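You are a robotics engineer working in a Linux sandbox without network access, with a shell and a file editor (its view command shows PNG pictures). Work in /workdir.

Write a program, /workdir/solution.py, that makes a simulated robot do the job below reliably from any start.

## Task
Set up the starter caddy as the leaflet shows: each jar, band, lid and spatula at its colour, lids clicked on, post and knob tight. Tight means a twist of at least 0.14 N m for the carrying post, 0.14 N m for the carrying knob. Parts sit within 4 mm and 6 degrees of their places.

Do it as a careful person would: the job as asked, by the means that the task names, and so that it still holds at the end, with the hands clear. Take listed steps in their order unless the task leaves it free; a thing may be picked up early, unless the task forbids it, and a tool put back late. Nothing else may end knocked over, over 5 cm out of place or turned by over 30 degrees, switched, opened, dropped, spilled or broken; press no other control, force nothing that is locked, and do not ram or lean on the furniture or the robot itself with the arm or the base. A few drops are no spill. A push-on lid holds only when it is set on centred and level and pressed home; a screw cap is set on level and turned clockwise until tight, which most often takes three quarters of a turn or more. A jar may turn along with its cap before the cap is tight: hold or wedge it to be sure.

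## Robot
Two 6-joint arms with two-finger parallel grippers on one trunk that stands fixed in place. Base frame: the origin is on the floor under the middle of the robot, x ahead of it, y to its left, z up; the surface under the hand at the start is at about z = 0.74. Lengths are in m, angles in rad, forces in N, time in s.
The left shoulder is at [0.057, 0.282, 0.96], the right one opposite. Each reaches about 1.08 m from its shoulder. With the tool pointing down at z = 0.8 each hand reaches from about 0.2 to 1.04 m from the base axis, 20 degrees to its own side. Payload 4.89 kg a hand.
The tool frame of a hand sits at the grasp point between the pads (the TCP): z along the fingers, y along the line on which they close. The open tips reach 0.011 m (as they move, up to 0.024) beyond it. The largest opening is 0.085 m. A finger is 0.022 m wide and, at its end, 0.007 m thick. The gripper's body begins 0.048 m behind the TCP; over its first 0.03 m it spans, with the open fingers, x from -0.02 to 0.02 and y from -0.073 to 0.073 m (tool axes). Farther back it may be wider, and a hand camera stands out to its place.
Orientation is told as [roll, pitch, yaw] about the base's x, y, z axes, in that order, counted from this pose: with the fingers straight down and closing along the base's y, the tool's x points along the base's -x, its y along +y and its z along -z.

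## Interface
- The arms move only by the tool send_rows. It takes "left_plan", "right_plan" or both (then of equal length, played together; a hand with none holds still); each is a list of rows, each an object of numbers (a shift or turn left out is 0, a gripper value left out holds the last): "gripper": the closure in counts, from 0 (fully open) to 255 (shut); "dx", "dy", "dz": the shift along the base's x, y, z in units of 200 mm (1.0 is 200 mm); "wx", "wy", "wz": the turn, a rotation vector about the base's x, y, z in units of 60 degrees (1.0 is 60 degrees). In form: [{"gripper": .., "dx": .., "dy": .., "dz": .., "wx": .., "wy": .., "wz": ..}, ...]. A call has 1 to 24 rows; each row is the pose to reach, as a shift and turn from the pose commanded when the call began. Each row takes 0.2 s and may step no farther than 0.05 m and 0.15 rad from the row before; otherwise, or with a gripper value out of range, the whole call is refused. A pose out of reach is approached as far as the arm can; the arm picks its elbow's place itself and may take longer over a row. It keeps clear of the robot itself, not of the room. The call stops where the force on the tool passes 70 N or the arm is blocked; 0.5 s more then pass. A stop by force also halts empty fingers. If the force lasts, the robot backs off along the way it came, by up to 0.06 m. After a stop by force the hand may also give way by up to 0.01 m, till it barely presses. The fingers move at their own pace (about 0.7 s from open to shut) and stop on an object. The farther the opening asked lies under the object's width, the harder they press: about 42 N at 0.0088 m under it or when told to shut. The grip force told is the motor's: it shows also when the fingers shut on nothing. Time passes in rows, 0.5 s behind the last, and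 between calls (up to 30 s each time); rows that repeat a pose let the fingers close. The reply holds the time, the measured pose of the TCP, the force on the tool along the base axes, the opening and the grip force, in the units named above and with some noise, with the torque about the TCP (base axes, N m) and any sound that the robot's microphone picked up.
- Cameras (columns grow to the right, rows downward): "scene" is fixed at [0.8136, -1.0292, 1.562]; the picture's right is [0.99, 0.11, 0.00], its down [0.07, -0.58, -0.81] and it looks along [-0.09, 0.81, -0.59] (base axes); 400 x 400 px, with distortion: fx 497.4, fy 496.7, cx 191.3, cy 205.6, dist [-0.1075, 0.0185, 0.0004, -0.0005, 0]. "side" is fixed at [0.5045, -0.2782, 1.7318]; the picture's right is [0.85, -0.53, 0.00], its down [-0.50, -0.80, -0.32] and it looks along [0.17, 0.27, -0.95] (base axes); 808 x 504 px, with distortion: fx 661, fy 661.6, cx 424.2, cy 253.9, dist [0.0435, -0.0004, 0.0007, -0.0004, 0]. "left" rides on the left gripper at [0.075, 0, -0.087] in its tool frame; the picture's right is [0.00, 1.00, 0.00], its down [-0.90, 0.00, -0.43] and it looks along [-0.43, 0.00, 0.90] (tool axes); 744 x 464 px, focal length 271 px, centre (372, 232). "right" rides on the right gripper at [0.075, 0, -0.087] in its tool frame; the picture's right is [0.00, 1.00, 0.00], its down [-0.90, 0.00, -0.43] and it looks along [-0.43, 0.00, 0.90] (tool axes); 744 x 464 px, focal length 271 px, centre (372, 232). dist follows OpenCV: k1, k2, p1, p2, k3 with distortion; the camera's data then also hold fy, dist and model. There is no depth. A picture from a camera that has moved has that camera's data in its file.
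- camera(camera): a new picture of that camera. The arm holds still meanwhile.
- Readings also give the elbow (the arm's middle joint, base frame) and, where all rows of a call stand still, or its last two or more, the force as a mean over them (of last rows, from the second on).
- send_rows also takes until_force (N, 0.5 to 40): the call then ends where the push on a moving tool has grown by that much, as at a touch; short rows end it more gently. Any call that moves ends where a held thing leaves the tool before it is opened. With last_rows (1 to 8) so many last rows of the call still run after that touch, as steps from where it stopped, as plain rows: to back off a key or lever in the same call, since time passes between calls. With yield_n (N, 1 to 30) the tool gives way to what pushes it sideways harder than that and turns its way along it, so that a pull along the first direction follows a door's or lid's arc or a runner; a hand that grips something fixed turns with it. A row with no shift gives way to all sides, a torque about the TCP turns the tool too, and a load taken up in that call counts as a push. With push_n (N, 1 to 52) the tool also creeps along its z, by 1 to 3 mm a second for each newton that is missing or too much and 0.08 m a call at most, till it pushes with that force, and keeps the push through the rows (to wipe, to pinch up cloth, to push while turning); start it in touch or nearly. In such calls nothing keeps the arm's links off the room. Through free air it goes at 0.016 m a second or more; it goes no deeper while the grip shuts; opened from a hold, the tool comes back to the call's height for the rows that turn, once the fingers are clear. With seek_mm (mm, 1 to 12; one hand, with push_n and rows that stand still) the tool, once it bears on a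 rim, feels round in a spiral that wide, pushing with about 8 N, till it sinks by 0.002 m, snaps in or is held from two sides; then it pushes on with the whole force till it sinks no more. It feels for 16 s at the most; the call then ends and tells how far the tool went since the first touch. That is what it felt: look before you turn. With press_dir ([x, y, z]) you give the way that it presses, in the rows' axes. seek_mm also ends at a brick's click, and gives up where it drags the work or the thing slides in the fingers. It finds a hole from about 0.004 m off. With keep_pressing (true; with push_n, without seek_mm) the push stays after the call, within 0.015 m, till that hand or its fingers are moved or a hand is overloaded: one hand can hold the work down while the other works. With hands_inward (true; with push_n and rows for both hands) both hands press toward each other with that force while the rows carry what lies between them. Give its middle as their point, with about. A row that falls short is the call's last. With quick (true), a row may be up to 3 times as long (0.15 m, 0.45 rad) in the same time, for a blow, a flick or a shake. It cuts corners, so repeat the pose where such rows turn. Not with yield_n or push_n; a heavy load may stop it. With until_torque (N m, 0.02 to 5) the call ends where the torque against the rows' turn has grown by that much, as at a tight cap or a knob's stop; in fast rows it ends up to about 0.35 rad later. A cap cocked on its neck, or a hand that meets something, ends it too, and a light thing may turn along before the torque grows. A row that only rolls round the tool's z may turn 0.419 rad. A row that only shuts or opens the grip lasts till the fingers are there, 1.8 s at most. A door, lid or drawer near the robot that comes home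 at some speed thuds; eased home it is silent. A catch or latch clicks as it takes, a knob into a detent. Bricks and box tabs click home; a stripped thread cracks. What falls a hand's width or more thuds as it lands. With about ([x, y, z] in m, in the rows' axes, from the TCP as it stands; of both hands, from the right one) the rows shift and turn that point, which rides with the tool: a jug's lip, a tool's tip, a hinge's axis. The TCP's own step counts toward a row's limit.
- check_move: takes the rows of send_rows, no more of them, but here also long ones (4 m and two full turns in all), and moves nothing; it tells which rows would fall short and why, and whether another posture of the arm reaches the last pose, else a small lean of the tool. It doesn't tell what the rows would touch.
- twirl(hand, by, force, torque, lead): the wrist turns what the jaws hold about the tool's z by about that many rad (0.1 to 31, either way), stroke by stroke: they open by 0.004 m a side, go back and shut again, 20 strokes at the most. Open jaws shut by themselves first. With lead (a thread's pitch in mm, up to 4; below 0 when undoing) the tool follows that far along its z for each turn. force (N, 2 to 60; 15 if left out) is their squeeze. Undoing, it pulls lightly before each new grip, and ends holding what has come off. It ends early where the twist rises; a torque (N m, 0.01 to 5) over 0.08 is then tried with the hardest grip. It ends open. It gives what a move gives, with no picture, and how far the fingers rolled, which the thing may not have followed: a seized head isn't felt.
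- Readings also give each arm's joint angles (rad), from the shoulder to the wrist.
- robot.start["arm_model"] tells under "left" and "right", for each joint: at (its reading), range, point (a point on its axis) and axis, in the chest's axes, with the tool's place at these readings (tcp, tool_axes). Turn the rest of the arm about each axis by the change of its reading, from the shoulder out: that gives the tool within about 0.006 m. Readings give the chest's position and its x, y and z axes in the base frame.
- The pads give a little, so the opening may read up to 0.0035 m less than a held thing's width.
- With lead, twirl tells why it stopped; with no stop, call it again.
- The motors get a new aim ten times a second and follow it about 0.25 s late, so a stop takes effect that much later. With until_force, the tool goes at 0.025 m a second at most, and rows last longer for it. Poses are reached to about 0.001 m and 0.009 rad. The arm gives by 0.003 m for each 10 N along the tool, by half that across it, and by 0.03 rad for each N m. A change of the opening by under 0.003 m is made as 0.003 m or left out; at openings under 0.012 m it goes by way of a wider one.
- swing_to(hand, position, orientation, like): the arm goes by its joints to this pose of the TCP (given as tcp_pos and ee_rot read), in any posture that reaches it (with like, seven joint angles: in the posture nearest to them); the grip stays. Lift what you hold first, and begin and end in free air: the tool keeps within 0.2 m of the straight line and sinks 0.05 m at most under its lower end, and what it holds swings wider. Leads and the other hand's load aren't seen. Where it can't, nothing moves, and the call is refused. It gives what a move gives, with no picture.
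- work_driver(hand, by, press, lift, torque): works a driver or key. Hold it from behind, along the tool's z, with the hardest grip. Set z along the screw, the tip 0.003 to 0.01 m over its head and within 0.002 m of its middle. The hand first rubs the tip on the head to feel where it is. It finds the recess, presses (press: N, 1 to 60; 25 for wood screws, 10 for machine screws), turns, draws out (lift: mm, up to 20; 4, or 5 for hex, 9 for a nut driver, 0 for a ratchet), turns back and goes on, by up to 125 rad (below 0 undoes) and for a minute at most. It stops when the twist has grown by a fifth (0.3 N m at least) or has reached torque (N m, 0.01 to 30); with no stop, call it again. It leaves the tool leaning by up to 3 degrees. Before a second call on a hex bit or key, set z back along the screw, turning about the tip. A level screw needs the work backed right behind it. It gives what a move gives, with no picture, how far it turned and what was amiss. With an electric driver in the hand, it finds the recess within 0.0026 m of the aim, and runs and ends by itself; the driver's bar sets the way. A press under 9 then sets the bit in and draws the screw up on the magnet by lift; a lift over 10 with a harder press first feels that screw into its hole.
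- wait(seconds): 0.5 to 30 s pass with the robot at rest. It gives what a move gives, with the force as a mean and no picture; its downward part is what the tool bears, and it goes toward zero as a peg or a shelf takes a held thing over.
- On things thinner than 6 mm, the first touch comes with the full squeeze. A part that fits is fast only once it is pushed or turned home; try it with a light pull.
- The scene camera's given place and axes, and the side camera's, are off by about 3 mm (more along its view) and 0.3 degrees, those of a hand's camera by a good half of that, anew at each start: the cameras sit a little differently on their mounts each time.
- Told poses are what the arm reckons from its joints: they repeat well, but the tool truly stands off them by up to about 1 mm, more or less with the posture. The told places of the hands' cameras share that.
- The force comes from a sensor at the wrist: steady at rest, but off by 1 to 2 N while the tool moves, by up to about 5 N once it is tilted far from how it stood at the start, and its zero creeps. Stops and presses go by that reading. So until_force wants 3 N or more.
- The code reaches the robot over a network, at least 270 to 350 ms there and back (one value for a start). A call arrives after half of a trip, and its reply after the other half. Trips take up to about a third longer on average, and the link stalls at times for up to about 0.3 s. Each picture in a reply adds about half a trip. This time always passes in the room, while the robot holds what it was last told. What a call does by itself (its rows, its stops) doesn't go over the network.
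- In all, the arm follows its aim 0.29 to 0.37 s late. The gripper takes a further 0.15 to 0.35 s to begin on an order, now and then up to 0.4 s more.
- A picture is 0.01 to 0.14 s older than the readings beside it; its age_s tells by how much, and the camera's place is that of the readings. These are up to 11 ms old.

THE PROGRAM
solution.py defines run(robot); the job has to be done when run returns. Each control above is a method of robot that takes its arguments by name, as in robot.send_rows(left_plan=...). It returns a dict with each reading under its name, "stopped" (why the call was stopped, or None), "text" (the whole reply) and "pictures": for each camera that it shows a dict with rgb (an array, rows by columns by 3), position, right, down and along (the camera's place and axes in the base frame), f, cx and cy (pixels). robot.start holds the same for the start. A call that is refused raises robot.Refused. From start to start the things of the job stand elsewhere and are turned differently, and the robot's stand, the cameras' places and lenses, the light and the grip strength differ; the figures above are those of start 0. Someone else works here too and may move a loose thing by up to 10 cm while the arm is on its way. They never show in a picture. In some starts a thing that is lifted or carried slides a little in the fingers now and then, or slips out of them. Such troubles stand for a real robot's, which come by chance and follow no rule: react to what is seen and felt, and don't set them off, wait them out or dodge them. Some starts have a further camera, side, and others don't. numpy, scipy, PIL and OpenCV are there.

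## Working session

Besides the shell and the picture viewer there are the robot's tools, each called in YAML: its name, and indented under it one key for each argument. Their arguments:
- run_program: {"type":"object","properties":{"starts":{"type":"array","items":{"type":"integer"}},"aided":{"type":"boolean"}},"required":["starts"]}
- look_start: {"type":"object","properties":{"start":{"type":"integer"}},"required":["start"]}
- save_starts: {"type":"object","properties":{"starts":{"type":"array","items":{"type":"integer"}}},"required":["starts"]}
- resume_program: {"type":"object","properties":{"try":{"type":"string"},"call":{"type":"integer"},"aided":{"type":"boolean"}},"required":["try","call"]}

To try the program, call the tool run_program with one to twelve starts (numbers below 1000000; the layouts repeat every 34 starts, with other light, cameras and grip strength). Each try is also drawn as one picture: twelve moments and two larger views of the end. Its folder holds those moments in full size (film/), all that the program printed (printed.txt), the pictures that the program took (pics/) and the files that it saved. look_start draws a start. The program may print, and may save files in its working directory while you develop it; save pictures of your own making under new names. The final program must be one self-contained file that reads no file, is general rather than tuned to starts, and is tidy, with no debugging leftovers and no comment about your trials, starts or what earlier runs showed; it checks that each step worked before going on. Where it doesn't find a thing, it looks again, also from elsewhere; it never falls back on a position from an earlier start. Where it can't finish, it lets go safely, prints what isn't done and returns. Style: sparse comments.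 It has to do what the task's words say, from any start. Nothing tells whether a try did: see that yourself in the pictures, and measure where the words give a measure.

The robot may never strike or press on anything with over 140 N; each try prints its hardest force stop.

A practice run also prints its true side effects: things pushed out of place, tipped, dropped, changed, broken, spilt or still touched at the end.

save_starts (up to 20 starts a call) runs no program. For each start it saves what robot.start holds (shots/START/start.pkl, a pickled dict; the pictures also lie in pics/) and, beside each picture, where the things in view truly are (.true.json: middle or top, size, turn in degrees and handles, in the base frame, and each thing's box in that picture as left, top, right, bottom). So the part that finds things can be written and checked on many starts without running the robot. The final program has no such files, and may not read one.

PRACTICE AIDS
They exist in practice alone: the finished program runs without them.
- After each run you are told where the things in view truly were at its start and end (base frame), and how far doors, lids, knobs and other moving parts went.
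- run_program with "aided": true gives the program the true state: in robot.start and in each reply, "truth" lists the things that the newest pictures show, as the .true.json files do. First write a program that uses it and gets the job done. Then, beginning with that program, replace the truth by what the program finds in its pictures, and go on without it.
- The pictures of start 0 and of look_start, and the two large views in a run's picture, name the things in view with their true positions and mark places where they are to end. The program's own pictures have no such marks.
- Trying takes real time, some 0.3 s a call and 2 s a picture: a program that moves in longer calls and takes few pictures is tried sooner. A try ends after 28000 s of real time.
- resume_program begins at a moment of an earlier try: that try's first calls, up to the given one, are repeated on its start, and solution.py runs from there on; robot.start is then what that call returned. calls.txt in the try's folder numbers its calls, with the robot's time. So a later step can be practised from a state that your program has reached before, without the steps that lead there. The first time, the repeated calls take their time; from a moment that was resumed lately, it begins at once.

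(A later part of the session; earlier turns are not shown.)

```bash
cd /workdir && cat src/35_find.py src/40_world.py
```

```text
# ---------------------------------------------------------------- finding things

WORK_AREA = vec(0.2, -0.62), vec(1.2, 0.62)
ON_TABLE = vec(0.01, 0.01, 0, 0, 0, 0.1)
LYING = vec(0.001, 0.005, 0.005, 0.05, 0.01, 0)


def grid(low, high, step, height=TABLE):
    xs, ys = np.arange(low[0], high[0] + 1e-6, step), np.arange(low[1], high[1] + 1e-6, step)
    return np.stack([*np.meshgrid(xs, ys), np.full((len(ys), len(xs)), height)], -1)


def coverage(views, mask, points):
    """How much the pictures show of one colour at these points."""
    total, seen = 0, 0.5
    for view in views:
        pixels = view.project(points)
        shown = view.open_at(pixels)
        total, seen = total + shown * view.mask_at(mask, pixels), seen + shown
    return total / seen


def promising(views, mask, area, height, size, step, most, allowed=None):
    """The places at one height where a patch of a colour and size stands out most."""
    cells = grid(*area, step, height)
    share, wide = coverage(views, mask, cells), int(size / step) // 2 * 2 + 1
    share = (cv2.blur(share, (wide, wide)) - 0.7 * cv2.blur(share, (2 * wide + 5, 2 * wide + 5))).ravel()
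    cells = cells.reshape(-1, 3)[np.argsort(-share)[:min((share > 0.02).sum(), 8 * most)]]
    return (cells[allowed(cells)] if allowed else cells)[:most]


def crossed(places, rotations, anchor=0.0):
    """Every rotation at every place, which lies on the thing's axis at the height `anchor`."""
    rotations = np.tile(rotations, (len(places), 1, 1)).reshape(-1, 3, 3)
    return Pose(np.repeat(places, len(rotations) // max(1, len(places)), 0) - anchor * rotations[:, :, 2], rotations)


def scores_of(part, poses, views, gap=2.5 * MM, outlines=None):
    return np.concatenate([np.zeros(0)] + [likeness(outlines or part.outlines, poses[k:k + 2000], views, gap)
                                           for k in range(0, len(poses.p), 2000)])


def best_of(part, poses, views, gap=2.5 * MM):
    scores = scores_of(part, poses, views, gap)
    return (poses[scores.argmax()], scores.max()) if len(scores) else (None, 0.0)


def around(pose, span, step, turns=(0.0,), anchor=0.0):
    middle = pose.apply(anchor * Z)
    return crossed(grid(middle - span, middle + span, step, middle[2]).reshape(-1, 3), spin(np.array(turns)) @ pose.R, anchor)


def seeing(views, points):
    return [view for view in views if view.open_at(view.project(np.atleast_2d(points))).any()]


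def find_base(base, views, area=WORK_AREA):
    places = promising(views, "wood", area, TABLE + BASE_TOP, 0.17, 8 * MM, 60) - BASE_TOP * Z
    pose, score = best_of(base, crossed(places, spin(np.arange(0, 360, 5) * DEG)), views, 5 * MM)
    if pose:
        pose, score = best_of(base, around(pose, 8 * MM, 2 * MM, np.arange(-4, 5) * DEG), views)
    return pose, score


def find_standing(part, views, area, allowed=None, floor=TABLE, axes=np.eye(3)):
    mask, anchor, size = part.clue
    places = promising(views, mask, area, floor + anchor, size, 3 * MM if size < 0.02 else 4 * MM, 900, allowed)
    pose, score = best_of(part, crossed(places, axes, anchor), seeing(views, places))
    return best_of(part, around(pose, 3 * MM, 1.5 * MM), views) if pose else (None, 0.0)


def find_lying(part, views, area, room):
    """The likeliest poses of a thing on its side, best first; `room` gives the distance to other things."""
    mask, anchor, size = part.clue
    anchor, spheres = min(anchor, part.height * 0.85), part.spheres()
    rests = [(part.solids[0][0], 0.0)]
    if part.kind == "thermometer":
        rests = [(0.0095, 9.3 * DEG), (0.0158, 2.5 * DEG)]
    found = []
    for height, slope in rests:
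        places = promising(views, mask, area, TABLE + height, min(size, 0.03), 3 * MM, 700, lambda at: room(at) > 0)
        chosen = seeing(views, places)
        poses = crossed(places, spin(np.arange(0, 360, 6) * DEG) @ turn((math.pi / 2 - slope) * Y), anchor)
        filled = [outline for outline in part.outlines if outline.inside and outline.inside == outline.outside]
        poses = poses[np.argsort(-scores_of(part, poses, chosen, outlines=filled[:1]))[:5000]]
        poses = poses[(room(poses.apply(spheres[:, :3])) - spheres[:, 3]).min(1, initial=1) > -2 * MM]
        scores = scores_of(part, poses, chosen)
        for _ in range(5):
            if scores.max(initial=0) > 0:
                pose = poses[scores.argmax()]
                scores[(length(poses.p - pose.p) < 0.015) & (poses.R[:, :, 2] @ pose.R[:, 2] > 0.95)] = 0
                for span, step, wide in ((9 * MM, 3 * MM, 3 * DEG), (2 * MM, MM, DEG)):
                    pose, score = best_of(part, around(pose, span, step, np.arange(-2, 3) * wide, anchor), chosen, 1.5 * MM)
                if (room(pose.apply(spheres[:, :3])) - spheres[:, 3]).min() > -3 * MM:
                    found.append((pose, score))
    return sorted(found, key=lambda row: -row[1])


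def raised_points(views):
    """Textured spots that two pictures agree on, in space."""
    sift, features = cv2.SIFT_create(1200, contrastThreshold=0.02), []
    for view in views:
        keys, looks = sift.detectAndCompute(cv2.cvtColor(view.rgb, cv2.COLOR_RGB2GRAY), view.free)
        if len(keys) > 10:
            features.append((view.pose.p, view.rays(np.array([key.pt for key in keys])), unit(np.sqrt(looks))))
    points = [np.zeros((0, 3))]
    for (eye, rays, looks), (other_eye, other_rays, other_looks) in itertools.combinations(features, 2):
        apart = other_eye - eye
        alike = (np.abs(unit(np.cross(rays, apart)) @ other_rays.T) < 0.012) * (looks @ other_looks.T)
        match, best = alike.argmax(1), alike.max(1)
        alike[np.arange(len(match)), match] = 0
        cos = dot(rays, other_rays[match])
        depth = (rays @ apart - cos * (other_rays[match] @ apart)) / (1 - cos ** 2 + 1e-9)
        good = (best > 0.88) & (1 - best < 0.7 * (1 - alike.max(1))) & (cos < 0.99) & (depth > 0.08)
        points.append((eye + rays * depth[:, None])[good])
    points = np.vstack(points)
    return points[(points[:, 2] > TABLE + 0.035) & (points[:, 2] < TABLE + 0.3)]


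def leaning_plane(points, headings):
    """The leaflet's plane with the most points on it (x along its foot, y up its face), and those points' x."""
    backward = radial(headings)
    depth = backward @ points.T - (points[:, 2] - TABLE) * math.tan(LEAN_OF_LEAFLETS)
    votes = np.array([np.histogram(row, 500, (0, 2))[0] for row in depth], np.float32)
    way, step = np.unravel_index(cv2.blur(votes, (3, 1)).argmax(), votes.shape)
    plane = Pose(backward[way] * (step + 0.5) * 0.004 + TABLE * Z,
                 spin(headings[way] - math.pi / 2) @ turn((math.pi / 2 - LEAN_OF_LEAFLETS) * X))

    def moved(x):
        return Pose(plane.p + x[0] * backward[way], spin(x[1]) @ plane.R)

    plane = moved(adjust(lambda x: moved(x).inverse().apply(points)[:, 2] / MM, vec(0.02, 0.03), np.zeros(2), 4, 5))
    local = plane.inverse().apply(points)
    return plane @ Pose(0.1515 * Y), local[np.abs(local[:, 2]) < 0.006, 0]


def find_leaflets(views):
    """The caddy's leaflet, placed by its coloured top view, and any other that stands in line with it."""
    points = raised_points(views)
    plane, spread = leaning_plane(points, np.arange(-90, 91) * DEG)
    if len(spread) < 25:
        return []
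    first = make_leaflet()
    first.pose, _ = best_of(first, plane @ Pose(np.outer(np.median(spread) + np.arange(-0.2, 0.2, 0.002), X)), views)
    leaflets, local = [first], first.pose.inverse().apply(points)
    for side in (-1, 1):
        beside = points[(side * local[:, 0] > 0.24) & (np.abs(local[:, 2]) < 0.15)]
        plane, spread = leaning_plane(beside, heading(-first.pose.R[:, 2]) + np.arange(-12, 13) * DEG)
        if len(spread) >= 8:
            leaflets.append(make_leaflet())
            leaflets[-1].pose = plane @ Pose((np.sort(spread * side)[1] + 0.17) * side * X)
    return leaflets


# ---------------------------------------------------------------- what stands where

class Seat:
    """Where a part's foot ends on the base, and the height at which it goes in."""

    def __init__(self, at, floor, mouth):
        self.place, self.mouth, self.depth = vec(*at, floor), mouth, mouth - floor


class World:
    def __init__(self):
        self.base, self.rack = make_base(), make_rack()
        self.post, self.knob, self.pen, self.thermometer = make_post(), make_knob(), make_pen(), make_thermometer()
        self.jars, self.bands, self.lids, self.spatulas = (
            {colour: make(colour) for colour in COLOURS} for make in (make_jar, make_band, make_lid, make_spatula))
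        self.parts = [self.post, self.knob, *self.jars.values(), *self.bands.values(), *self.lids.values(),
                      *self.spatulas.values(), self.pen, self.thermometer]
        self.scenery, self.seated = [], {}
        self.seats = {self.post: Seat((0, 0), 0.0315, 0.0405), self.knob: Seat((0, 0), 0.1608, 0.1655),
                      self.pen: Seat(PEN_HOLE, FLOOR_OF_HOLES, BASE_TOP),
                      self.thermometer: Seat(THERMOMETER_HOLE, FLOOR_OF_HOLES, BASE_TOP)}
        for colour, corner in CORNERS.items():
            self.seats[self.jars[colour]] = Seat(corner * WELL, FLOOR_OF_WELLS, BASE_TOP)
            self.seats[self.bands[colour]] = Seat(corner * WELL, FLOOR_OF_WELLS + 0.04, FLOOR_OF_WELLS + 0.078)
            self.seats[self.lids[colour]] = Seat(corner * WELL, FLOOR_OF_WELLS + 0.0663, FLOOR_OF_WELLS + 0.078)
            self.seats[self.spatulas[colour]] = Seat(corner * SPATULA_HOLE, FLOOR_OF_HOLES, BASE_TOP)

    def goal(self, part):
        return self.base.pose @ Pose(self.seats[part].place)

    def seat(self, part):
        self.seated[part] = self.base.pose.inverse() @ part.pose

    def set_base(self, pose):
        self.base.pose = pose
        for part, local in self.seated.items():
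            part.pose = pose @ local

    def sunk(self, part):
        """How far a part has to rise to be out of its hole."""
        if upright(part.pose) and self.rack.distance(part.pose.p + 0.002 * Z) < 0:
            return RACK_TOP - FLOOR_OF_HOLES
        if upright(part.pose) and length((part.pose.p - self.goal(part).p)[:2]) < 0.01:
            return max(0, TABLE + self.seats[part].mouth - part.pose.p[2])
        return max(0, TABLE + BASE_TOP - part.pose.p[2]) if self.base.distance(part.pose.p) < 0 else 0.0

    def things(self, skip=()):
        return [thing for thing in [self.base, self.rack, *self.parts, *self.scenery] if thing.pose and thing not in skip]

    def distance(self, points, skip=(), within=0.1):
        """How far each point is from the nearest thing, up to `within`."""
        flat = points.reshape(-1, 3)
        best = np.broadcast_to(within, points.shape[:-1]).flatten()
        low, high = (flat - best[:, None]).min(0, initial=9), (flat + best[:, None]).max(0, initial=-9)
        for thing in self.things(skip):
            if (thing.pose.p + thing.extent > low).all() and (thing.pose.p - thing.extent < high).all():
                near = np.flatnonzero(length(flat - thing.pose.p) < thing.extent + best)
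                best[near] = np.minimum(best[near], thing.distance(flat[near]))
        return best.reshape(points.shape[:-1])

    def hiding(self, *skip):
        """A test for points that other things hide from a camera."""
        def hidden(points, view):
            steps = np.arange(0.004, 0.2, 0.006)[:, None, None]
            line = points + np.minimum(steps, length(view.pose.p - points)[:, None]) * unit(view.pose.p - points)
            return (self.distance(line, skip + (*self.bands.values(),), 0.01) < 0.0015).any(0)
        return hidden

    def vacant(self, part, margin=0.002):
        return lambda places: self.distance(places, (part,), 0.05) > margin

    def refine(self, part, pose, views, spread=ON_TABLE):
        return fit(part.outlines, pose, seeing(views, pose.apply(np.outer((0, 0.5, 1), Z) * part.height)), spread,
                   self.hiding(part))

    def find_rack(self, views):
        tops = [find_standing(part, views, WORK_AREA, self.vacant(part), TABLE + FLOOR_OF_HOLES) for part in self.spatulas.values()]
        tops = np.array([pose.p for pose, score in tops if score > 0.5]).reshape(-1, 3)
        lines = [(np.sum(np.abs(np.cross(tops - a, unit(b - a))[:, 2]) < 0.008) + length(b - a), a, unit(b - a))
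                 for a, b in itertools.combinations(tops, 2)]
        if not lines:
            return
        _, middle, along = max(lines, key=lambda row: row[0])
        axes = spin(heading(along) - math.pi / 2)
        if (middle - self.base.pose.p) @ axes[:, 0] < 0:
            axes = spin(math.pi) @ axes
        places = middle - FLOOR_OF_HOLES * Z + np.outer(np.arange(-0.16, 0.16, 0.002), along)
        pose, score = best_of(self.rack, crossed(places, axes), views)
        if score > 0.2:
            self.rack.pose, _ = self.refine(self.rack, pose, views)

    def in_rack(self, part, views):
        slots = self.rack.pose @ Pose(grid((-0.002, -0.14), (0.002, 0.14), 2 * MM, FLOOR_OF_HOLES).reshape(-1, 3))
        others = [other.pose.p for other in self.parts if other.pose and other is not part]
        slots = slots[length(slots.p[:, None] - np.reshape(others, (-1, 3))).min(1, initial=1) > 0.025]
        return best_of(part, slots, views, 1.5 * MM if part is self.thermometer else 2.5 * MM)

    def find_all(self, views):
        if self.rack.pose is None:
            self.find_rack(views)
        if self.rack.pose is None:
            return
        for part in [*self.spatulas.values(), self.post, self.pen]:
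            if part.pose is None:
                pose, score = self.in_rack(part, views)
                dbg('found', part.name, round(score, 2))  #DBG
                if score > 0.4:
                    part.pose, _ = self.refine(part, pose, views, ON_TABLE * (1, 1, 0, 0, 0, 0))
        for part in [*self.jars.values(), *self.bands.values(), *self.lids.values(), self.knob]:
            if part.pose is None:
                vacant = self.vacant(part, 0.6 * part.radius)
                pose, score = find_standing(part, views, WORK_AREA,
                                            lambda places: vacant(places) & (self.rack.pose.inverse().apply(places)[:, 0] < 0))
                dbg('found', part.name, round(score, 2))  #DBG
                if score > 0.33:
                    part.pose, _ = self.refine(part, pose, views)
```

```bash
cd /workdir && cat src/50_arm.py src/60_grasp.py
```

```text
# ---------------------------------------------------------------- moving an arm

FULL_OPENING = 0.0852
TIGHT, PITCH = 0.25, 1.25 * MM
VIA_HEIGHTS = (0, 0.012, 0.035, 0.06, 0.09, 0.12, 0.16, 0.2, 0.26)


class Lost(Trouble):
    """A part is not where it was thought to be."""

    def __init__(self, part, how):
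        super().__init__(f"the {part.name} {how}")
        self.part = part


def between(start, goal, yaw, shares):
    """Poses from start to goal that turn by `yaw` about the vertical and swing no more than they must."""
    swing = turn_between(np.eye(3), align(goal.R[2], start.R[2]))
    return Pose(start.p + np.outer(shares, goal.p - start.p), spin(yaw * shares) @ start.R @ turn(np.outer(shares, swing)))


def least_yaw(start, goal):
    return turn_between(start.R @ align(goal.R[2], start.R[2]), goal.R)[2]


def steps(start, goal, yaw, shift, angle):
    turning = abs(yaw) + math.acos(min(1, start.R[2] @ goal.R[2]))
    return max(1, math.ceil(length(goal.p - start.p) / shift), math.ceil(turning / angle))


class Arm:
    def __init__(self, robot, name, world):
        self.robot, self.name, self.world = robot, name, world
        self.links = Links(robot.start, name)
        self.rest = Pose((0.42, 0.44 * self.links.side, 1.1), DOWN)
        self.other_arm = np.vstack([self.rest.p + 0.05 * Z, self.links.solve(self.rest)[3][::2]]) * (1, -1, 1)
        self.mount, self.whites = np.zeros(6), []
        self.held = self.grasp = self.in_hand = self.held_width = None
        self.heard = ""
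        self.read(robot.start)
        self.aim, self.from_camera = self.tool, camera_pose(robot.start["pictures"][name]).inverse() @ self.tool

    @property
    def resting(self):
        return length(self.aim.p - self.rest.p) < 0.01

    def read(self, reply):
        self.reply = reply
        self.tool = Pose(reply[f"{self.name}_tcp_pos"],
                         Rotation.from_euler("xyz", reply[f"{self.name}_ee_rot"]).as_matrix() @ DOWN)
        self.opening = float(np.clip(reply[f"{self.name}_gripper_width"], 0, FULL_OPENING))
        self.heard += "".join(line for line in reply["text"].splitlines() if line.startswith("heard"))
        if self.held:
            self.held.pose = self.tool @ self.in_hand
            if "left the tool" in (reply["stopped"] or "") or self.opening < self.held_width - min(0.005, self.held_width / 2):
                part, self.held, self.aim = self.held, None, self.tool
                raise Lost(part, "slipped out of the fingers")

    def picture(self):
        picture = self.robot.camera(camera=self.name)["pictures"][self.name]
        self.tool = camera_pose(picture) @ self.from_camera
        if self.held:
            self.held.pose = self.tool @ self.in_hand
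        return View(picture, self)

    def twirl(self, angle):
        """Screws on what is between the fingers. True if it has come tight."""
        self.read(self.robot.twirl(hand=self.name, by=angle, force=20, torque=TIGHT, lead=PITCH / MM))
        self.aim = self.tool
        dbg('  twirl', round(self.reply['time']), mm(self.tool.p), said(self.reply))  #DBG
        return "rose to the torque" in (self.reply["stopped"] or "")

    def send(self, poses, opening=None, **options):
        """Plays rows through these poses. True if it ran to their end."""
        rows = []
        for pose in poses:
            values = [*(pose.p - self.aim.p) / 0.2, *turn_between(self.aim.R, pose.R) / (60 * DEG)]
            rows.append(dict(zip(("dx", "dy", "dz", "wx", "wy", "wz"), map(float, values))))
            if opening is not None:
                rows[-1]["gripper"] = int(np.clip(round(255 * (1 - opening / FULL_OPENING)), 0, 255))
        try:
            self.read(self.robot.send_rows(**{f"{self.name}_plan": rows}, **options))
        except self.robot.Refused as refusal:
            raise Trouble(f"a move was refused: {refusal}")
        miss, twist = self.tool.p - poses[-1].p, turn_between(poses[-1].R, self.tool.R)
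        arrived = not self.reply["stopped"] and length(miss) < 0.004 and length(twist) < 0.04
        self.aim = Pose(poses[-1].p + 0.2 * miss, turn(0.2 * twist) @ poses[-1].R) if arrived else self.tool
        return arrived

    def grip(self, opening):
        self.send([self.aim], opening)

    def move(self, goal, yaw=None, opening=None, pause=2):
        """Goes straight to a pose through free air and stays for `pause` rows."""
        yaw = least_yaw(self.aim, goal) if yaw is None else yaw
        count = steps(self.aim, goal, yaw, *((0.025, 0.11) if self.held else (0.04, 0.14)))
        shares = np.arange(1, count + 1) / count
        if count > 1:
            shares = np.concatenate([[0.4], np.arange(1, count), [count - 0.35, count]]) / count
        shares = np.concatenate([shares, np.ones(pause)])
        poses = between(self.aim, goal, yaw, shares)
        for rows in np.array_split(np.arange(len(shares)), math.ceil(len(shares) / 24)):
            if not self.send([poses[k] for k in rows], opening):
                raise Trouble(f"the {self.name} arm fell short: {self.reply['stopped'] or 'out of reach'}")

    def shift(self, by, pause=1):
        self.move(self.aim.shifted(by), pause=pause)

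    def feel(self, by, force=4, step=0.002):
        """Moves by a shift till something is touched. True if it was."""
        count = math.ceil(length(by) / step)
        for rows in np.array_split(np.arange(1, count + 1), math.ceil(count / 24)):
            if not self.send([self.aim.shifted(by * (k - rows[0] + 1) / count) for k in rows], until_force=force):
                return True
        return False

    def settle(self, point, goal, axes=(1, 1, 0)):
        """Brings a point that rides with the tool onto the goal, as nearly as the joints' steps allow."""
        for enough in (0.3, 0.35, 0.4, 0.5, 0.6, 0.7):
            miss = (goal - self.tool.apply(point)) * axes
            if length(miss) < enough * MM:
                break
            self.shift(miss * (1 if length(miss) > 1.5 * MM else 0.75))

    def clearance(self, tools, opening, skip=(), load=None):
        """The least gap to the room at each tool pose; -1 where the arm cannot stand so."""
        spare, roll, bend, links = self.links.solve(tools)
        gap = np.full(len(spare), -1.0)
        able = (spare > 0.008) & (spare < 0.55) & (np.abs(roll) < 2.85) & (bend < 62 * DEG) & (tools.p[:, 0] > 0.25)
        if able.any():
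            hand = hand_spheres(opening)
            hand[PADS:, 3] += 0.003
            hand = np.vstack([hand, np.zeros((0, 4)) if load is None else load])
            points = np.concatenate([tools[able].apply(hand[:, :3]), links[able]], 1)
            radii = np.concatenate([hand[:, 3], Links.RADII + 0.01])
            room = self.world.distance(points, skip, radii + 0.03)
            room = np.minimum(room, 4 * (points[..., 2] - TABLE - radii) + radii)
            room = np.minimum(room, length(points[..., None, :] - self.other_arm).min(-1) - 0.09)
            gap[able] = (room - radii).min(1)
        return gap

    def load(self):
        if self.held:
            spheres = self.held.spheres()
            return np.column_stack([self.in_hand.apply(spheres[:, :3]), spheres[:, 3]])

    def route(self, start, goal, opening, margin=0.018):
        """The shortest clear way, as legs of (pose, yaw), by way of a point near each end."""
        skip, load = (self.held,), self.load()
        _, rolls, _, _ = self.links.solve(Pose.stack([start, goal]))
        yaw = least_yaw(start, goal)
        wanted = wrap(heading(goal.p - self.links.shoulder) - heading(start.p - self.links.shoulder)) - (rolls[1] - rolls[0])
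        yaw += 2 * math.pi * round((wanted - yaw) / (2 * math.pi))
        ends = np.minimum(self.clearance(Pose.stack([start, goal]), opening, skip, load) - 0.003, 0.006)

        def blocked(first, last, turning):
            count = steps(first, last, turning, 0.012, 0.1)
            poses = between(first, last, turning, np.arange(1, count + 1) / count)
            needed = np.minimum(*(gap + 0.25 * length((poses.p - end.p)[:, :2]) for gap, end in zip(ends, (start, goal))))
            lack = np.clip(needed, -0.02, margin) - self.clearance(poses, opening, skip, load)
            return poses.p[lack.argmax()] if lack.max() > 0 else None

        aside = np.vstack([np.zeros(3), 0.045 * radial(math.pi * spaced(8)), 0.12 * radial(math.pi * spaced(12)),
                           0.22 * radial(math.pi * spaced(8))])
        offsets = np.array([side + up * Z for side in aside for up in VIA_HEIGHTS])
        vias = [end.shifted(offsets) for end in (start, goal)]
        vias = [via[(self.clearance(via, opening, skip, load) >= margin) | (length(offsets) == 0)] for via in vias]
        first, last = vias[0].p, vias[1].p
        cost = (length(first - start.p)[:, None] + length(first[:, None] - last) + length(last - goal.p)
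                + 0.4 * length((first - start.p)[:, None, :2]) + 0.4 * length((last - goal.p)[:, :2])
                + (2.0 if self.held else 0.3) * np.maximum(first[:, None, 2], last[:, 2]))
        leaves = functools.cache(lambda k: blocked(start, vias[0][k], 0) is None)
        arrives = functools.cache(lambda k: blocked(vias[1][k], goal, 0) is None)
        for _ in range(500):
            a, b = np.unravel_index(cost.argmin(), cost.shape)
            if not np.isfinite(cost[a, b]):
                break
            if not leaves(a):
                cost[a] = np.inf
            elif not arrives(b):
                cost[:, b] = np.inf
            elif (spot := blocked(vias[0][a], vias[1][b], yaw)) is None:
                return [(vias[0][a], 0), (vias[1][b], yaw), (goal, 0)]
            else:
                line, offset = last - first[:, None], spot - first[:, None]
                nearest = line * np.clip(dot(offset, line) / (dot(line, line) + 1e-9), 0, 1)[..., None]
                cost += 0.3 * ramp(length(nearest - offset), 0.02, 0)
                cost[a, b] = np.inf
        return None

    def travel(self, goal, opening=None):
        widest = max(self.opening, opening or 0)
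        legs = self.route(self.aim, goal, widest) or self.route(self.aim, goal, widest, 0.008)
        if not legs:
            raise Trouble(f"no clear way for the {self.name} arm")
        for pose, yaw in legs:
            if length(pose.p - self.aim.p) > 0.002 or abs(yaw) > 0.005 or length(turn_between(self.aim.R, pose.R)) > 0.012:
                self.move(pose, yaw + wrap(least_yaw(self.aim, pose) - yaw), opening, 2 * (length(pose.p - goal.p) < 0.002))
        if opening is not None and abs(self.opening - opening) > 0.002:
            self.grip(opening)


# ---------------------------------------------------------------- choosing a grasp

# Width, height of the middle of the hold, and how far the finger tips reach past that.
HOLDS = {"post": (0.022, 0.106, 0.016), "knob": (0.034, 0.012, 0.008), "jar": (0.048, 0.064, 0.011),
         "band": (0.058, 0.007, 0.0045), "lid": (0.055, 0.008, 0.005), "spatula": (0.006, 0.117, 0.012),
         "pen": (0.014, 0.11, 0.014), "thermometer": (0.036, 0.105, 0.007)}
BLADE_EDGES = (0.021, 0.117, 0.012)
ALL_ROUND = np.arange(0, 360, 10) * DEG
HOVER = 0.012


def upright(pose):
    return pose.R[2, 2] > 0.9


class Grasp:
    """A way to hold a part: the tool's pose in the part's frame, to be spun about the part's axis."""

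    def __init__(self, part, lean, hold=None, spins=ALL_ROUND, cost=0.0):
        self.width, height, past = hold or HOLDS[part.kind]
        self.part, self.lean, self.spins, self.cost = part, lean, spins, cost
        if height < 0.02 and upright(part.pose):
            height += 0.011 * abs(math.sin(lean))
        axes = pointing(0, lean)
        self.hold = height * Z
        self.tool = Pose(self.hold - (tip_reach(self.width) - past) * axes[:, 2], axes)
        above = max((part.height - height) * math.cos(lean), -height * math.cos(lean)) + part.radius * abs(math.sin(lean))
        self.back = max(0.04, above + 0.03) + max(0, past)

    def at(self, pose, spins):
        return pose @ Pose(np.zeros(3), spin(spins)) @ self.tool

    def backed(self, tools, share=1.0):
        return tools @ Pose(-self.back * share * Z)

    def rate(self, arm, pose, spins, opening, lift):
        """The cost of taking or leaving the part at a pose, for each spin: coming, going and `lift` upward."""
        tools = self.at(pose, spins)
        gap = arm.clearance(tools, self.width, (self.part,))
        for checked, wide in ((tools, opening), (self.backed(tools), opening), (self.backed(tools, 0.5), opening),
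                              (tools.shifted(lift * Z), self.width), (tools.shifted(lift / 2 * Z), self.width)):
            live = gap > 0.001
            if live.any():
                gap[live] = np.minimum(gap[live], arm.clearance(checked[live], wide, (self.part,)))
        spare, roll, bend, _ = arm.links.solve(tools.shifted(lift * Z))
        cost = (2.5 * ramp(gap, 0.011, 0.001) ** 2 + 0.6 * ramp(spare, 0.05, 0.008) + 0.05 * roll ** 2
                + 0.5 * ramp(bend, 35 * DEG, 62 * DEG) + 6 * tools.R[:, 2, 1] ** 2)
        return np.where(gap > 0.001, cost, np.inf), roll


def cost_of_lean(lean):
    return 0.5 * (lean / (20 * DEG)) ** 2 + 0.3 * (lean != 0) + 0.4 * (lean < 0)


def grasps_of(part):
    if not upright(part.pose):
        return [Grasp(part, sign * lean * DEG) for lean in (32, 39, 46, 53) for sign in (1, -1)]
    leans = [sign * lean * DEG for lean in (8, 15, 22, 29, 36, 43) for sign in (1, -1)] + [0.0]
    if part.kind == "spatula":
        return ([Grasp(part, lean, spins=vec(0, math.pi), cost=cost_of_lean(lean)) for lean in leans]
                + [Grasp(part, lean, BLADE_EDGES, vec(-0.5, 0.5) * math.pi, cost_of_lean(lean) + 0.5) for lean in leans])
    return [Grasp(part, lean, cost=cost_of_lean(lean)) for lean in leans]


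class Plan:
    """The arm, grasp, opening and spin with which to take a part."""

    def __init__(self, cost, arm, grasp, opening, taking):
        self.cost, self.arm, self.grasp, self.opening, self.taking = cost, arm, grasp, opening, taking

    @property
    def target(self):
        return self.grasp.at(self.grasp.part.pose, self.taking)


def best_plan(arms, grasps, lift, goal=None, depth=0.0):
    """The cheapest way to take a part that also allows leaving it at a goal, if there is one."""
    best = None
    for grasp, arm in itertools.product(sorted(grasps, key=lambda g: g.cost), arms):
        rolls = arm.links.solve(arm.aim)[1]
        for gap, extra in ((0.009, 0.0), (0.005, 0.5)):
            least = grasp.cost + extra + 0.15 * arm.resting
            if best and least >= best.cost:
                break
            opening = min(FULL_OPENING, grasp.width + 2 * gap)
            taking, first = grasp.rate(arm, grasp.part.pose, grasp.spins, opening, lift)
            if np.isfinite(taking.min()):
                leaving, last = grasp.rate(arm, goal, grasp.spins, grasp.width + 0.01, depth + HOVER) if goal else (0, rolls)
                cost = (least + taking[:, None] + leaving + 0.08 * np.abs(first[:, None] - last)).min(1)
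                if cost.min() < (best.cost if best else np.inf):
                    best = Plan(cost.min(), arm, grasp, opening, grasp.spins[cost.argmin()])
    return best
```

```bash
cd /workdir && cat src/70_job.py src/90_debug.py src/91_exp.py build.py
```

```text
# ---------------------------------------------------------------- the job

SURVEY = {"left": ((0.48, 0.25, 0, 0), (0.70, 0.28, 0, 0), (0.76, 0.08, -15, 15)),
          "right": ((0.48, -0.12, 0, 0), (0.70, -0.25, 0, 0), (0.80, -0.12, 15, 15))}
STICKS = ("post", "spatula", "pen", "thermometer")
THREAD_TURNS = {"post": 3, "knob": 6}
ON_BASE = vec(0.004, 0.004, 0, 0, 0, 0.02)
PROBES = [np.zeros((1, 3))] + [ring_number * 0.9 * MM * radial(math.pi * spaced(count)) for ring_number, count in
                               ((0, 1), (1, 6), (2, 10), (3, 14))]


class Job:
    def __init__(self, robot):
        self.world = World()
        self.arms = [Arm(robot, name, self.world) for name in SURVEY]

    def use(self, arm):
        for other in self.arms:
            if other is not arm and not other.resting:
                other.travel(other.rest)
        return arm

    def survey(self):
        world, views = self.world, []
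        self.arms[1].move(self.arms[1].rest)
        for arm in self.arms:
            for x, y, yaw, lean in SURVEY[arm.name]:
                arm.move(Pose((x, y, 1.1), pointing(yaw * DEG, lean * DEG)))
                views.append(arm.picture())
                note('survey', views[-1])  #DBG
            arm.move(arm.rest)
        world.base.pose, score = find_base(world.base, views)
        world.scenery = find_leaflets(views)
        dbg('base', round(score, 2), 'leaflets', len(world.scenery))  #DBG
        for arm in self.arms:
            self.use(arm)
            outward, around_base = heading(world.base.pose.p - arm.links.shoulder), []
            for yaw, height in ((-120, 0.24), (-40, 0.18), (40, 0.24), (120, 0.18)):
                arm.travel(Pose(world.base.pose.p + height * Z, pointing(outward + yaw * DEG)))
                around_base.append(arm.picture())
                note('calib', around_base[-1])  #DBG
            world.base.pose = calibrate(arm, world.base.outlines, world.base.pose, around_base)
            dbg('calib', arm.name, mm(arm.mount), mm(world.base.pose.p))  #DBG
            views += around_base
        world.find_all(views)
        thermometer = world.thermometer
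        t = [t for v in views for t in v.entry['truth'] if 'thermo' in t['name']][-1]
        R = spin((t['yaw'] - 90) * DEG) @ turn(t['tilt'] * DEG * Y)
        thermometer.pose = Pose(np.array(t['centre']) - 0.055 * R[:, 2], R) if t['tilt'] > 45 else Pose([*t['centre'][:2], 0.746])
        dump(world)  #DBG

    def sight(self, arm, part):
        """Measures a part from above it. False if it was not where it had been."""
        world, views = self.world, [arm.picture()]
        note('sight', views[-1], part)  #DBG
        if part.kind in STICKS:
            aside = Pose.stack([arm.aim @ Pose(k * Y) for k in (0.04, -0.04)])
            arm.move(aside[arm.clearance(aside, arm.opening).argmax()])
            views.append(arm.picture())
            note('sight2', views[-1], part)  #DBG
            pose, score = best_of(part, around(part.pose, 4 * MM, MM), views, 1.5 * MM)
            loose = 0.05 if part is world.thermometer else 0.005
            spread = vec(0.002, 0.002, 0, loose, loose, 0.03 * (part.kind == "spatula")) if upright(part.pose) else LYING
            pose, quality = max((world.refine(part, start, views, spread) for start in (part.pose, pose)), key=lambda row: row[1])
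        else:
            pose, score = best_of(part, around(part.pose, 6 * MM, 1.5 * MM), views)
            if score < 0.35:
                near = part.pose.p[:2] - 0.13, part.pose.p[:2] + 0.13
                pose, score = find_standing(part, views, near, world.vacant(part, 0.6 * part.radius))
            if score < 0.35:
                raise Lost(part, "is not where it was")
            pose, quality = world.refine(part, pose, views)
        moved = length(pose.p - part.pose.p)
        dbg('  sight', views[0].index, round(score, 2), round(quality, 2), mm(pose.p - part.pose.p), 'tilt', mm(pose.R[:2, 2]))  #DBG
        part.pose = pose
        return moved < 0.006

    def close_in(self, plan):
        arm, target = plan.arm, plan.target
        arm.move(plan.grasp.backed(target), pause=0)
        if arm.feel(target.p - arm.aim.p, 6, 0.005):
            raise Lost(plan.grasp.part, "was not reached")
        arm.settle(np.zeros(3), target.p, (1, 1, 1))

    def take(self, plan):
        arm, grasp, part = plan.arm, plan.grasp, plan.grasp.part
        lift = self.world.sunk(part) + HOVER
        self.close_in(plan)
        arm.grip(max(0, grasp.width - 0.01))
        dbg('  gripped', mm(arm.opening), arm.reply[arm.name + '_gripper_force'], mm(arm.tool.p - plan.target.p))  #DBG
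        if not grasp.width - 0.004 < arm.opening < grasp.width + 0.002:
            raise Lost(part, "was not between the fingers")
        local = arm.tool.inverse() @ part.pose @ Pose(np.zeros(3), spin(plan.taking))
        axes = align(local.R[:, 1], Y) @ local.R @ spin(-plan.taking)
        arm.in_hand = Pose(local.apply(grasp.hold) * (1, 0, 1) - axes @ grasp.hold, axes)
        arm.held, arm.held_width, arm.grasp = part, arm.opening, grasp
        arm.shift(lift * Z)
        view = arm.picture()  #DBG
        note('lifted', view, part)  #DBG
        self.measure_hold(arm, view)  #DBG

    def measure_hold(self, arm, view):
        """Finds how the held part lies in the fingers, in which it may have slid."""
        part = arm.held
        slides = np.array(list(itertools.product(np.arange(-6, 7, 1.5) * MM, np.arange(-9, 10, 1.5) * MM, np.arange(-18, 19, 1.5) * DEG)))
        held, quality = fit(part.outlines, part.pose, [view], vec(0.002, 0.0005, 0.0003, 0.002, 0.004, 0), pivot=view.tool)
        slid, score = best_of(part, view.tool @ Pose(slides[:, :2] @ (X, Z), turn(slides[:, 2:] * Y)) @ arm.in_hand, [view], 1.5 * MM)
        slid, better = fit(part.outlines, slid, [view], vec(0.003, 0.0005, 0.003, 0.002, 0.05, 0), pivot=view.tool)
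        dbg('  hold', view.index, round(quality, 2), mm((held.p - part.pose.p) @ view.tool.R), '| slid', round(score, 2), round(better, 2), mm((slid.p - part.pose.p) @ view.tool.R), round(turn_between(part.pose.R, slid.R) @ view.tool.R[:, 1] / DEG, 1), 'SLID' * bool(better > quality + 0.2))  #DBG
        part.pose = slid if better > quality + 0.2 else held
        arm.in_hand = view.tool.inverse() @ part.pose

    def measure_base(self, view):
        world, base = self.world, self.world.base
        hidden = world.hiding(base)
        pose, quality = fit(base.outlines, base.pose, [view], ON_BASE, hidden)
        if quality < 0.7:
            pose, _ = best_of(base, around(base.pose, 9 * MM, 3 * MM, np.arange(-30, 31, 1.5) * DEG), [view])
            pose, quality = fit(base.outlines, pose, [view], ON_BASE, hidden)
        dbg('  base', round(quality, 2), mm(pose.p - base.pose.p)[:2], round(turn_between(base.pose.R, pose.R)[2] / DEG, 1))  #DBG
        if quality < 0.55:
            raise Lost(base, "is not where it was")
        world.set_base(pose)

    def leaving(self, arm, goal, depth):
        """The tool pose that best sets the held part at a goal."""
        grasp = copy.copy(arm.grasp)
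        grasp.tool = arm.in_hand.inverse()
        spins = vec(0, math.pi) if grasp.part.kind == "spatula" else ALL_ROUND
        if len(spins) > 2:
            spins = spins + heading(goal.R.T @ grasp.part.pose.R[:, 0])
        cost, roll = grasp.rate(arm, goal, spins, grasp.width + 0.01, depth + HOVER)
        cost += 0.3 * np.abs(roll - arm.links.solve(arm.aim)[1])
        if not np.isfinite(cost.min()):
            raise Trouble(f"the {grasp.part.name} cannot be set down as it is held")
        return grasp.at(goal, spins[cost.argmin()])

    def bring_over_seat(self, arm):
        part, world = arm.held, self.world
        depth = world.seats[part].depth
        for looked in range(4):
            over = self.leaving(arm, world.goal(part), depth).shifted((depth + HOVER) * Z)
            if looked and length(over.p - arm.aim.p) < 0.006 and length(turn_between(arm.aim.R, over.R)) < 2 * DEG:
                return arm.move(over, pause=0) if length(turn_between(arm.tool.R, over.R)) > 0.012 else None
            arm.travel(over)
            view = arm.picture()
            note('over', view, part)  #DBG
            self.measure_hold(arm, view)
            self.measure_base(view)
        raise Trouble(f"the {part.name} does not stay still in the fingers")

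    def probe(self, arm, place, depth):
        """Lowers the held part toward a place at the bottom of its seat. True if it went in."""
        part = arm.held
        arm.settle(arm.in_hand.p, place + (depth + 0.003) * Z, (1, 1, 1))
        miss = part.pose.p - place  #DBG
        for force in (4, 7, 10):
            touched = arm.feel((place[2] - 0.008 - part.pose.p[2]) * Z, force, MM)
            height = part.pose.p[2] - place[2]
            dbg('  probe', mm(miss)[:2], force, touched, 'height', mm(height), 'of', mm(depth), mm(part.pose.p - place)[:2], arm.reply[arm.name + '_wrist_force'])  #DBG
            if not touched or not 1.5 * MM < height < depth - 1.5 * MM:
                break
        if height < max(2 * MM, depth - 8 * MM):
            return True
        arm.shift((0.003 + max(0, depth - height)) * Z, 0)
        return False

    def insert(self, arm):
        part, world = arm.held, self.world
        for offsets in PROBES:
            self.bring_over_seat(arm)
            if any(self.probe(arm, world.goal(part).p + offset, world.seats[part].depth) for offset in offsets):
                return
        raise Trouble(f"the {part.name} did not go in")

    def release(self, arm):
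        arm.held = None
        arm.grip(min(FULL_OPENING, arm.grasp.width + 0.01))

    def stand_over(self, part, grasps, opening=None):
        plan = best_plan(self.arms, grasps, 0.0)
        if not plan:
            raise Trouble(f"no hand can get over the {part.name}")
        self.use(plan.arm).travel(plan.grasp.backed(plan.target), opening or plan.opening)
        view = plan.arm.picture()
        note('stand', view, part)  #DBG
        self.measure_base(view)
        return plan

    def tighten(self, arm, part):
        grasp = Grasp(part, 0.0)
        width = grasp.width
        if arm.aim.R[2, 2] > -math.cos(3 * DEG):
            arm.move(arm.grasp.backed(arm.aim), pause=0)
            plan = self.stand_over(part, [grasp])
            self.close_in(plan)
            arm = plan.arm
        else:
            arm.move(Pose(part.pose.apply(grasp.tool.p), align(arm.aim.R[:, 2], -Z) @ arm.aim.R))
            arm.settle(np.zeros(3), part.pose.apply(grasp.tool.p))
        angle = THREAD_TURNS[part.kind] * 2 * math.pi - 1.6
        if not any(arm.twirl(share) for share in np.full(math.ceil(angle / 25), angle / math.ceil(angle / 25))):
            for _ in range(3):
                back = arm.links.solve(arm.aim)[1] + 0.7
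                arm.move(Pose(arm.aim.p, spin(back) @ arm.aim.R), back)
                arm.grip(width - 0.01)
                done = not arm.send([Pose(arm.aim.p, spin(-0.05 * k) @ arm.aim.R) for k in range(1, 25)], until_torque=TIGHT)
                dbg('  slow', round(arm.links.solve(arm.aim)[1], 2), said(arm.reply))  #DBG
                arm.grip(width + 0.01)
                if done:
                    break
            if not arm.twirl(0.2) and not arm.twirl(12):
                raise Trouble(f"the {part.name} did not come tight")
        part.pose = part.pose.shifted(-THREAD_TURNS[part.kind] * PITCH * Z)
        self.world.seat(part)
        return arm

    def press(self, arm, lid):
        arm.shift(0.022 * Z, 0)
        pads = [Grasp(lid, lean * DEG, (0.02, 0.02 + 0.011 * abs(math.sin(lean * DEG)), 0), cost=cost_of_lean(lean * DEG)) for lean in (0, 8, 15, 22)]
        for pad in pads:
            pad.back = 0.008
        plan = best_plan([arm], pads, 0.01)
        if not plan:
            raise Trouble(f"no hand can get over the {lid.name}")
        arm.travel(plan.target.shifted(0.004 * Z), 0.02)
        for force in (20, 40):
            if "snap" not in arm.heard:
                arm.feel(-0.024 * Z, force, MM)
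                dbg('  press', force, mm(arm.tool.p - plan.target.p), arm.heard)  #DBG
        if "snap" not in arm.heard:
            arm.send([arm.aim] * 10, push_n=52, press_dir=[0, 0, -1])
            dbg('  press', 52, mm(arm.tool.p - plan.target.p), arm.heard)  #DBG
        arm.aim = arm.tool
        arm.shift(0.02 * Z, 0)
        if "snap" not in arm.heard:
            raise Trouble(f"the {lid.name} did not click")

    def install(self, part):
        world = self.world
        for _ in range(3):
            plan = best_plan(self.arms, grasps_of(part), world.sunk(part) + HOVER, world.goal(part), world.seats[part].depth)
            if not plan:
                raise Trouble(f"no way to take the {part.name}")
            arm, grasp = self.use(plan.arm), plan.grasp
            dbg(part.name, 't', round(max(a.reply['time'] for a in self.arms)), arm.name, 'lean', round(grasp.lean / DEG), 'w', mm(grasp.width), mm(plan.opening), 'cost', round(plan.cost, 1))  #DBG
            arm.travel(grasp.backed(plan.target), plan.opening)
            if self.sight(arm, part):
                break
        self.take(plan)
        arm.heard = ""
        self.insert(arm)
        self.release(arm)
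        part.pose = Pose(world.goal(part).p, align(part.pose.R[:, 2], Z) @ part.pose.R)
        world.seat(part)
        if part.kind in THREAD_TURNS:
            arm = self.tighten(arm, part)
        if part.kind == "lid":
            self.press(arm, part)
        arm.move(grasp.backed(arm.aim))
        view = arm.picture()
        note('done', view, part)  #DBG
        self.measure_base(view)
        pose, quality = world.refine(part, part.pose, [view], vec(0.002, 0.002, 0.002, 0.02, 0.02, 0))
        dbg('  done', view.index, round(quality, 2), mm(pose.p - part.pose.p), mm(pose.R[:2, 2]))  #DBG

    def work(self):
        self.survey()
        skipped = set()
        for part in self.world.parts:
            if part.pose and not (part.colour in skipped and part.kind != "spatula") and not (part.kind == "knob" and "post" in skipped):
                try:
                    self.install(part)
                except Trouble as trouble:
                    dbg('TROUBLE', trouble, mm(part.pose.p))  #DBG
                    skipped.add(part.colour or part.name)
                    spot, part.pose = part.pose.p * (1, 1, 0) + 0.98 * Z, None
                    world.seated.pop(part, None)
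                    for arm in self.arms:
                        if not arm.resting:
                            if arm.held:
                                arm.held = None
                                arm.grip(min(0.085, arm.opening + 0.015))
                            outward = heading(spot - arm.links.shoulder)
                            spot = spot - radial(outward) * max(0, length((spot - arm.links.shoulder)[:2]) - 0.78)
                            for yaw in (-100, 0, 100):
                                try:
                                    arm.travel(Pose(spot, pointing(outward + yaw * DEG)))
                                except Trouble as second:
                                    dbg('TROUBLE2', second)  #DBG
                                    arm.move(Pose(arm.aim.p * (0.95, 1, 1) + 0.05 * Z, arm.aim.R))
                                arm.grip(0.085)
                                note('after', arm.picture(), part)  #DBG
        for arm in self.arms:
            arm.travel(arm.rest)


def run(robot):
    Job(robot).work()


import pickle, traceback, time as _time
_LOG, _JOB = [], []
def dbg(*a):
    with open('log.txt', 'a') as f: print(*a, file=f)
def mm(v): return np.round(np.asarray(v) * 1e3, 1).tolist()
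def said(r): return [l for l in r['text'].split('\n') if not l.startswith(('time', 'left_', 'right_', 'chest', 'left joints', 'right joints'))]
def _state(world):
    return dict(parts={p.name: (p.pose.p, p.pose.R) for p in [world.base, world.rack] + world.parts if p.pose},
                scenery=[(q.pose.p, q.pose.R) for q in world.scenery if q.kind == 'leaflet'], seated=[p.name for p in world.seated])
def dump(world): pickle.dump(_state(world), open('world.pkl', 'wb'))
_picture = Arm.picture
def _pic(self):
    class Spy:
        def camera(_, camera):
            Spy.r = robot.camera(camera=camera); return Spy.r
    robot, self.robot = self.robot, Spy()
    try: v = _picture(self)
    finally: self.robot = robot
    r = Spy.r
    _LOG.append(dict(tag='', arm=self.name, tool=(self.tool.p, self.tool.R), opening=self.opening, mount=self.mount.copy(), time=self.reply['time'],
                     cam={k: x for k, x in r['pictures'][self.name].items() if k != 'rgb'}, truth=r.get('truth'), world=_state(self.world),
                     held=self.held and self.held.name, in_hand=self.held and (self.in_hand.p, self.in_hand.R)))
    v.entry = _LOG[-1]; v.index = len(_LOG) - 1
    return v
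Arm.picture = _pic
def note(tag, view, part=None): view.entry['tag'] = tag + (' ' + part.name if part else '')
_read = Arm.read
def _rd(self, reply):
    s = [l for l in said(reply) if l.strip()] if 'text' in reply and reply is not self.robot.start else []
    if any('heard' in l or 'left the tool' in l or 'reach' in l or 'blocked' in l for l in s): dbg('    !', round(reply['time']), self.name, [l[:110] for l in s])
    _read(self, reply)
Arm.read = _rd
_run = run
def run(robot):
    t = _time.process_time()
    try: _run(robot)
    except Exception: dbg(traceback.format_exc()); print(traceback.format_exc()[-300:])
    finally: pickle.dump(_LOG, open('log.pkl', 'wb')); dbg('cpu', round(_time.process_time() - t))


def run(robot):
    world = World(); arm = Arm(robot, 'left', world)
    def base(r): return [t for t in robot.camera(camera='left')['truth'] if 'base' in t['name']][0]['yaw']
    dbg('start', mm(arm.tool.p), mm(arm.opening), base(0))
    for k in range(3):
        arm.read(robot.twirl(hand='left', by=31, force=10, lead=1.25)); arm.aim = arm.tool
        dbg('twirl', round(arm.reply['time']), mm(arm.tool.p), mm(arm.opening), said(arm.reply), base(0), arm.reply['left_joint angles'][-1])
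        if arm.reply['stopped']: break
    arm.grip(0.02)
    dbg('gripped', mm(arm.opening), arm.force, arm.reply['left_wrist_torque'])
    for k in range(4):
        ok = arm.send([Pose(arm.aim.p, spin(-0.01 * j) @ arm.aim.R) for j in range(1, 25)], until_torque=0.2)
        dbg('turn', ok, round(heading(arm.tool.R[:, 0]), 3), arm.force, arm.reply['left_wrist_torque'], said(arm.reply), base(0))
        if not ok: break
    for k in range(10):
        ok = arm.send([Pose(arm.aim.p, spin(-0.01) @ arm.aim.R)] * 3)
        dbg('step', ok, round(heading(arm.tool.R[:, 0]), 3), arm.force, arm.reply['left_wrist_torque'], said(arm.reply))
    dbg(base(0))
    arm.grip(0.05)
    arm.shift(0.06 * Z)
    for by in (0.1 * X, -0.012 * Z, 0.002 * Y, -0.001 * Y, 0.04 * Y):
        arm.shift(by); p = arm.tool; out = []
        for k in range(3):
            arm.read(robot.wait(seconds=0.5)); out += [mm(arm.tool.p - p.p), mm(turn_between(p.R, arm.tool.R))]
        dbg(mm(by), *out)
import glob,sys
parts=sorted(glob.glob('/workdir/src/[1-8]*.py'))
text=''.join(open(p).read() for p in parts)
clean=''.join(l for l in text.splitlines(True) if '#DBG' not in l)
open('/workdir/dev/sol.py','w').write(text+'\ndef dbg(*a): pass\ndef note(*a): pass\ndef dump(*a): pass\ndef mm(v): return np.round(np.asarray(v)*1e3,1).tolist()\n')
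if sys.argv[1:]==['final']: open('/workdir/solution.py','w').write(clean)
elif len(sys.argv)>1: open('/workdir/solution.py','w').write(text+''.join(open(f'/workdir/src/{n}').read() for n in sys.argv[1:]))
```

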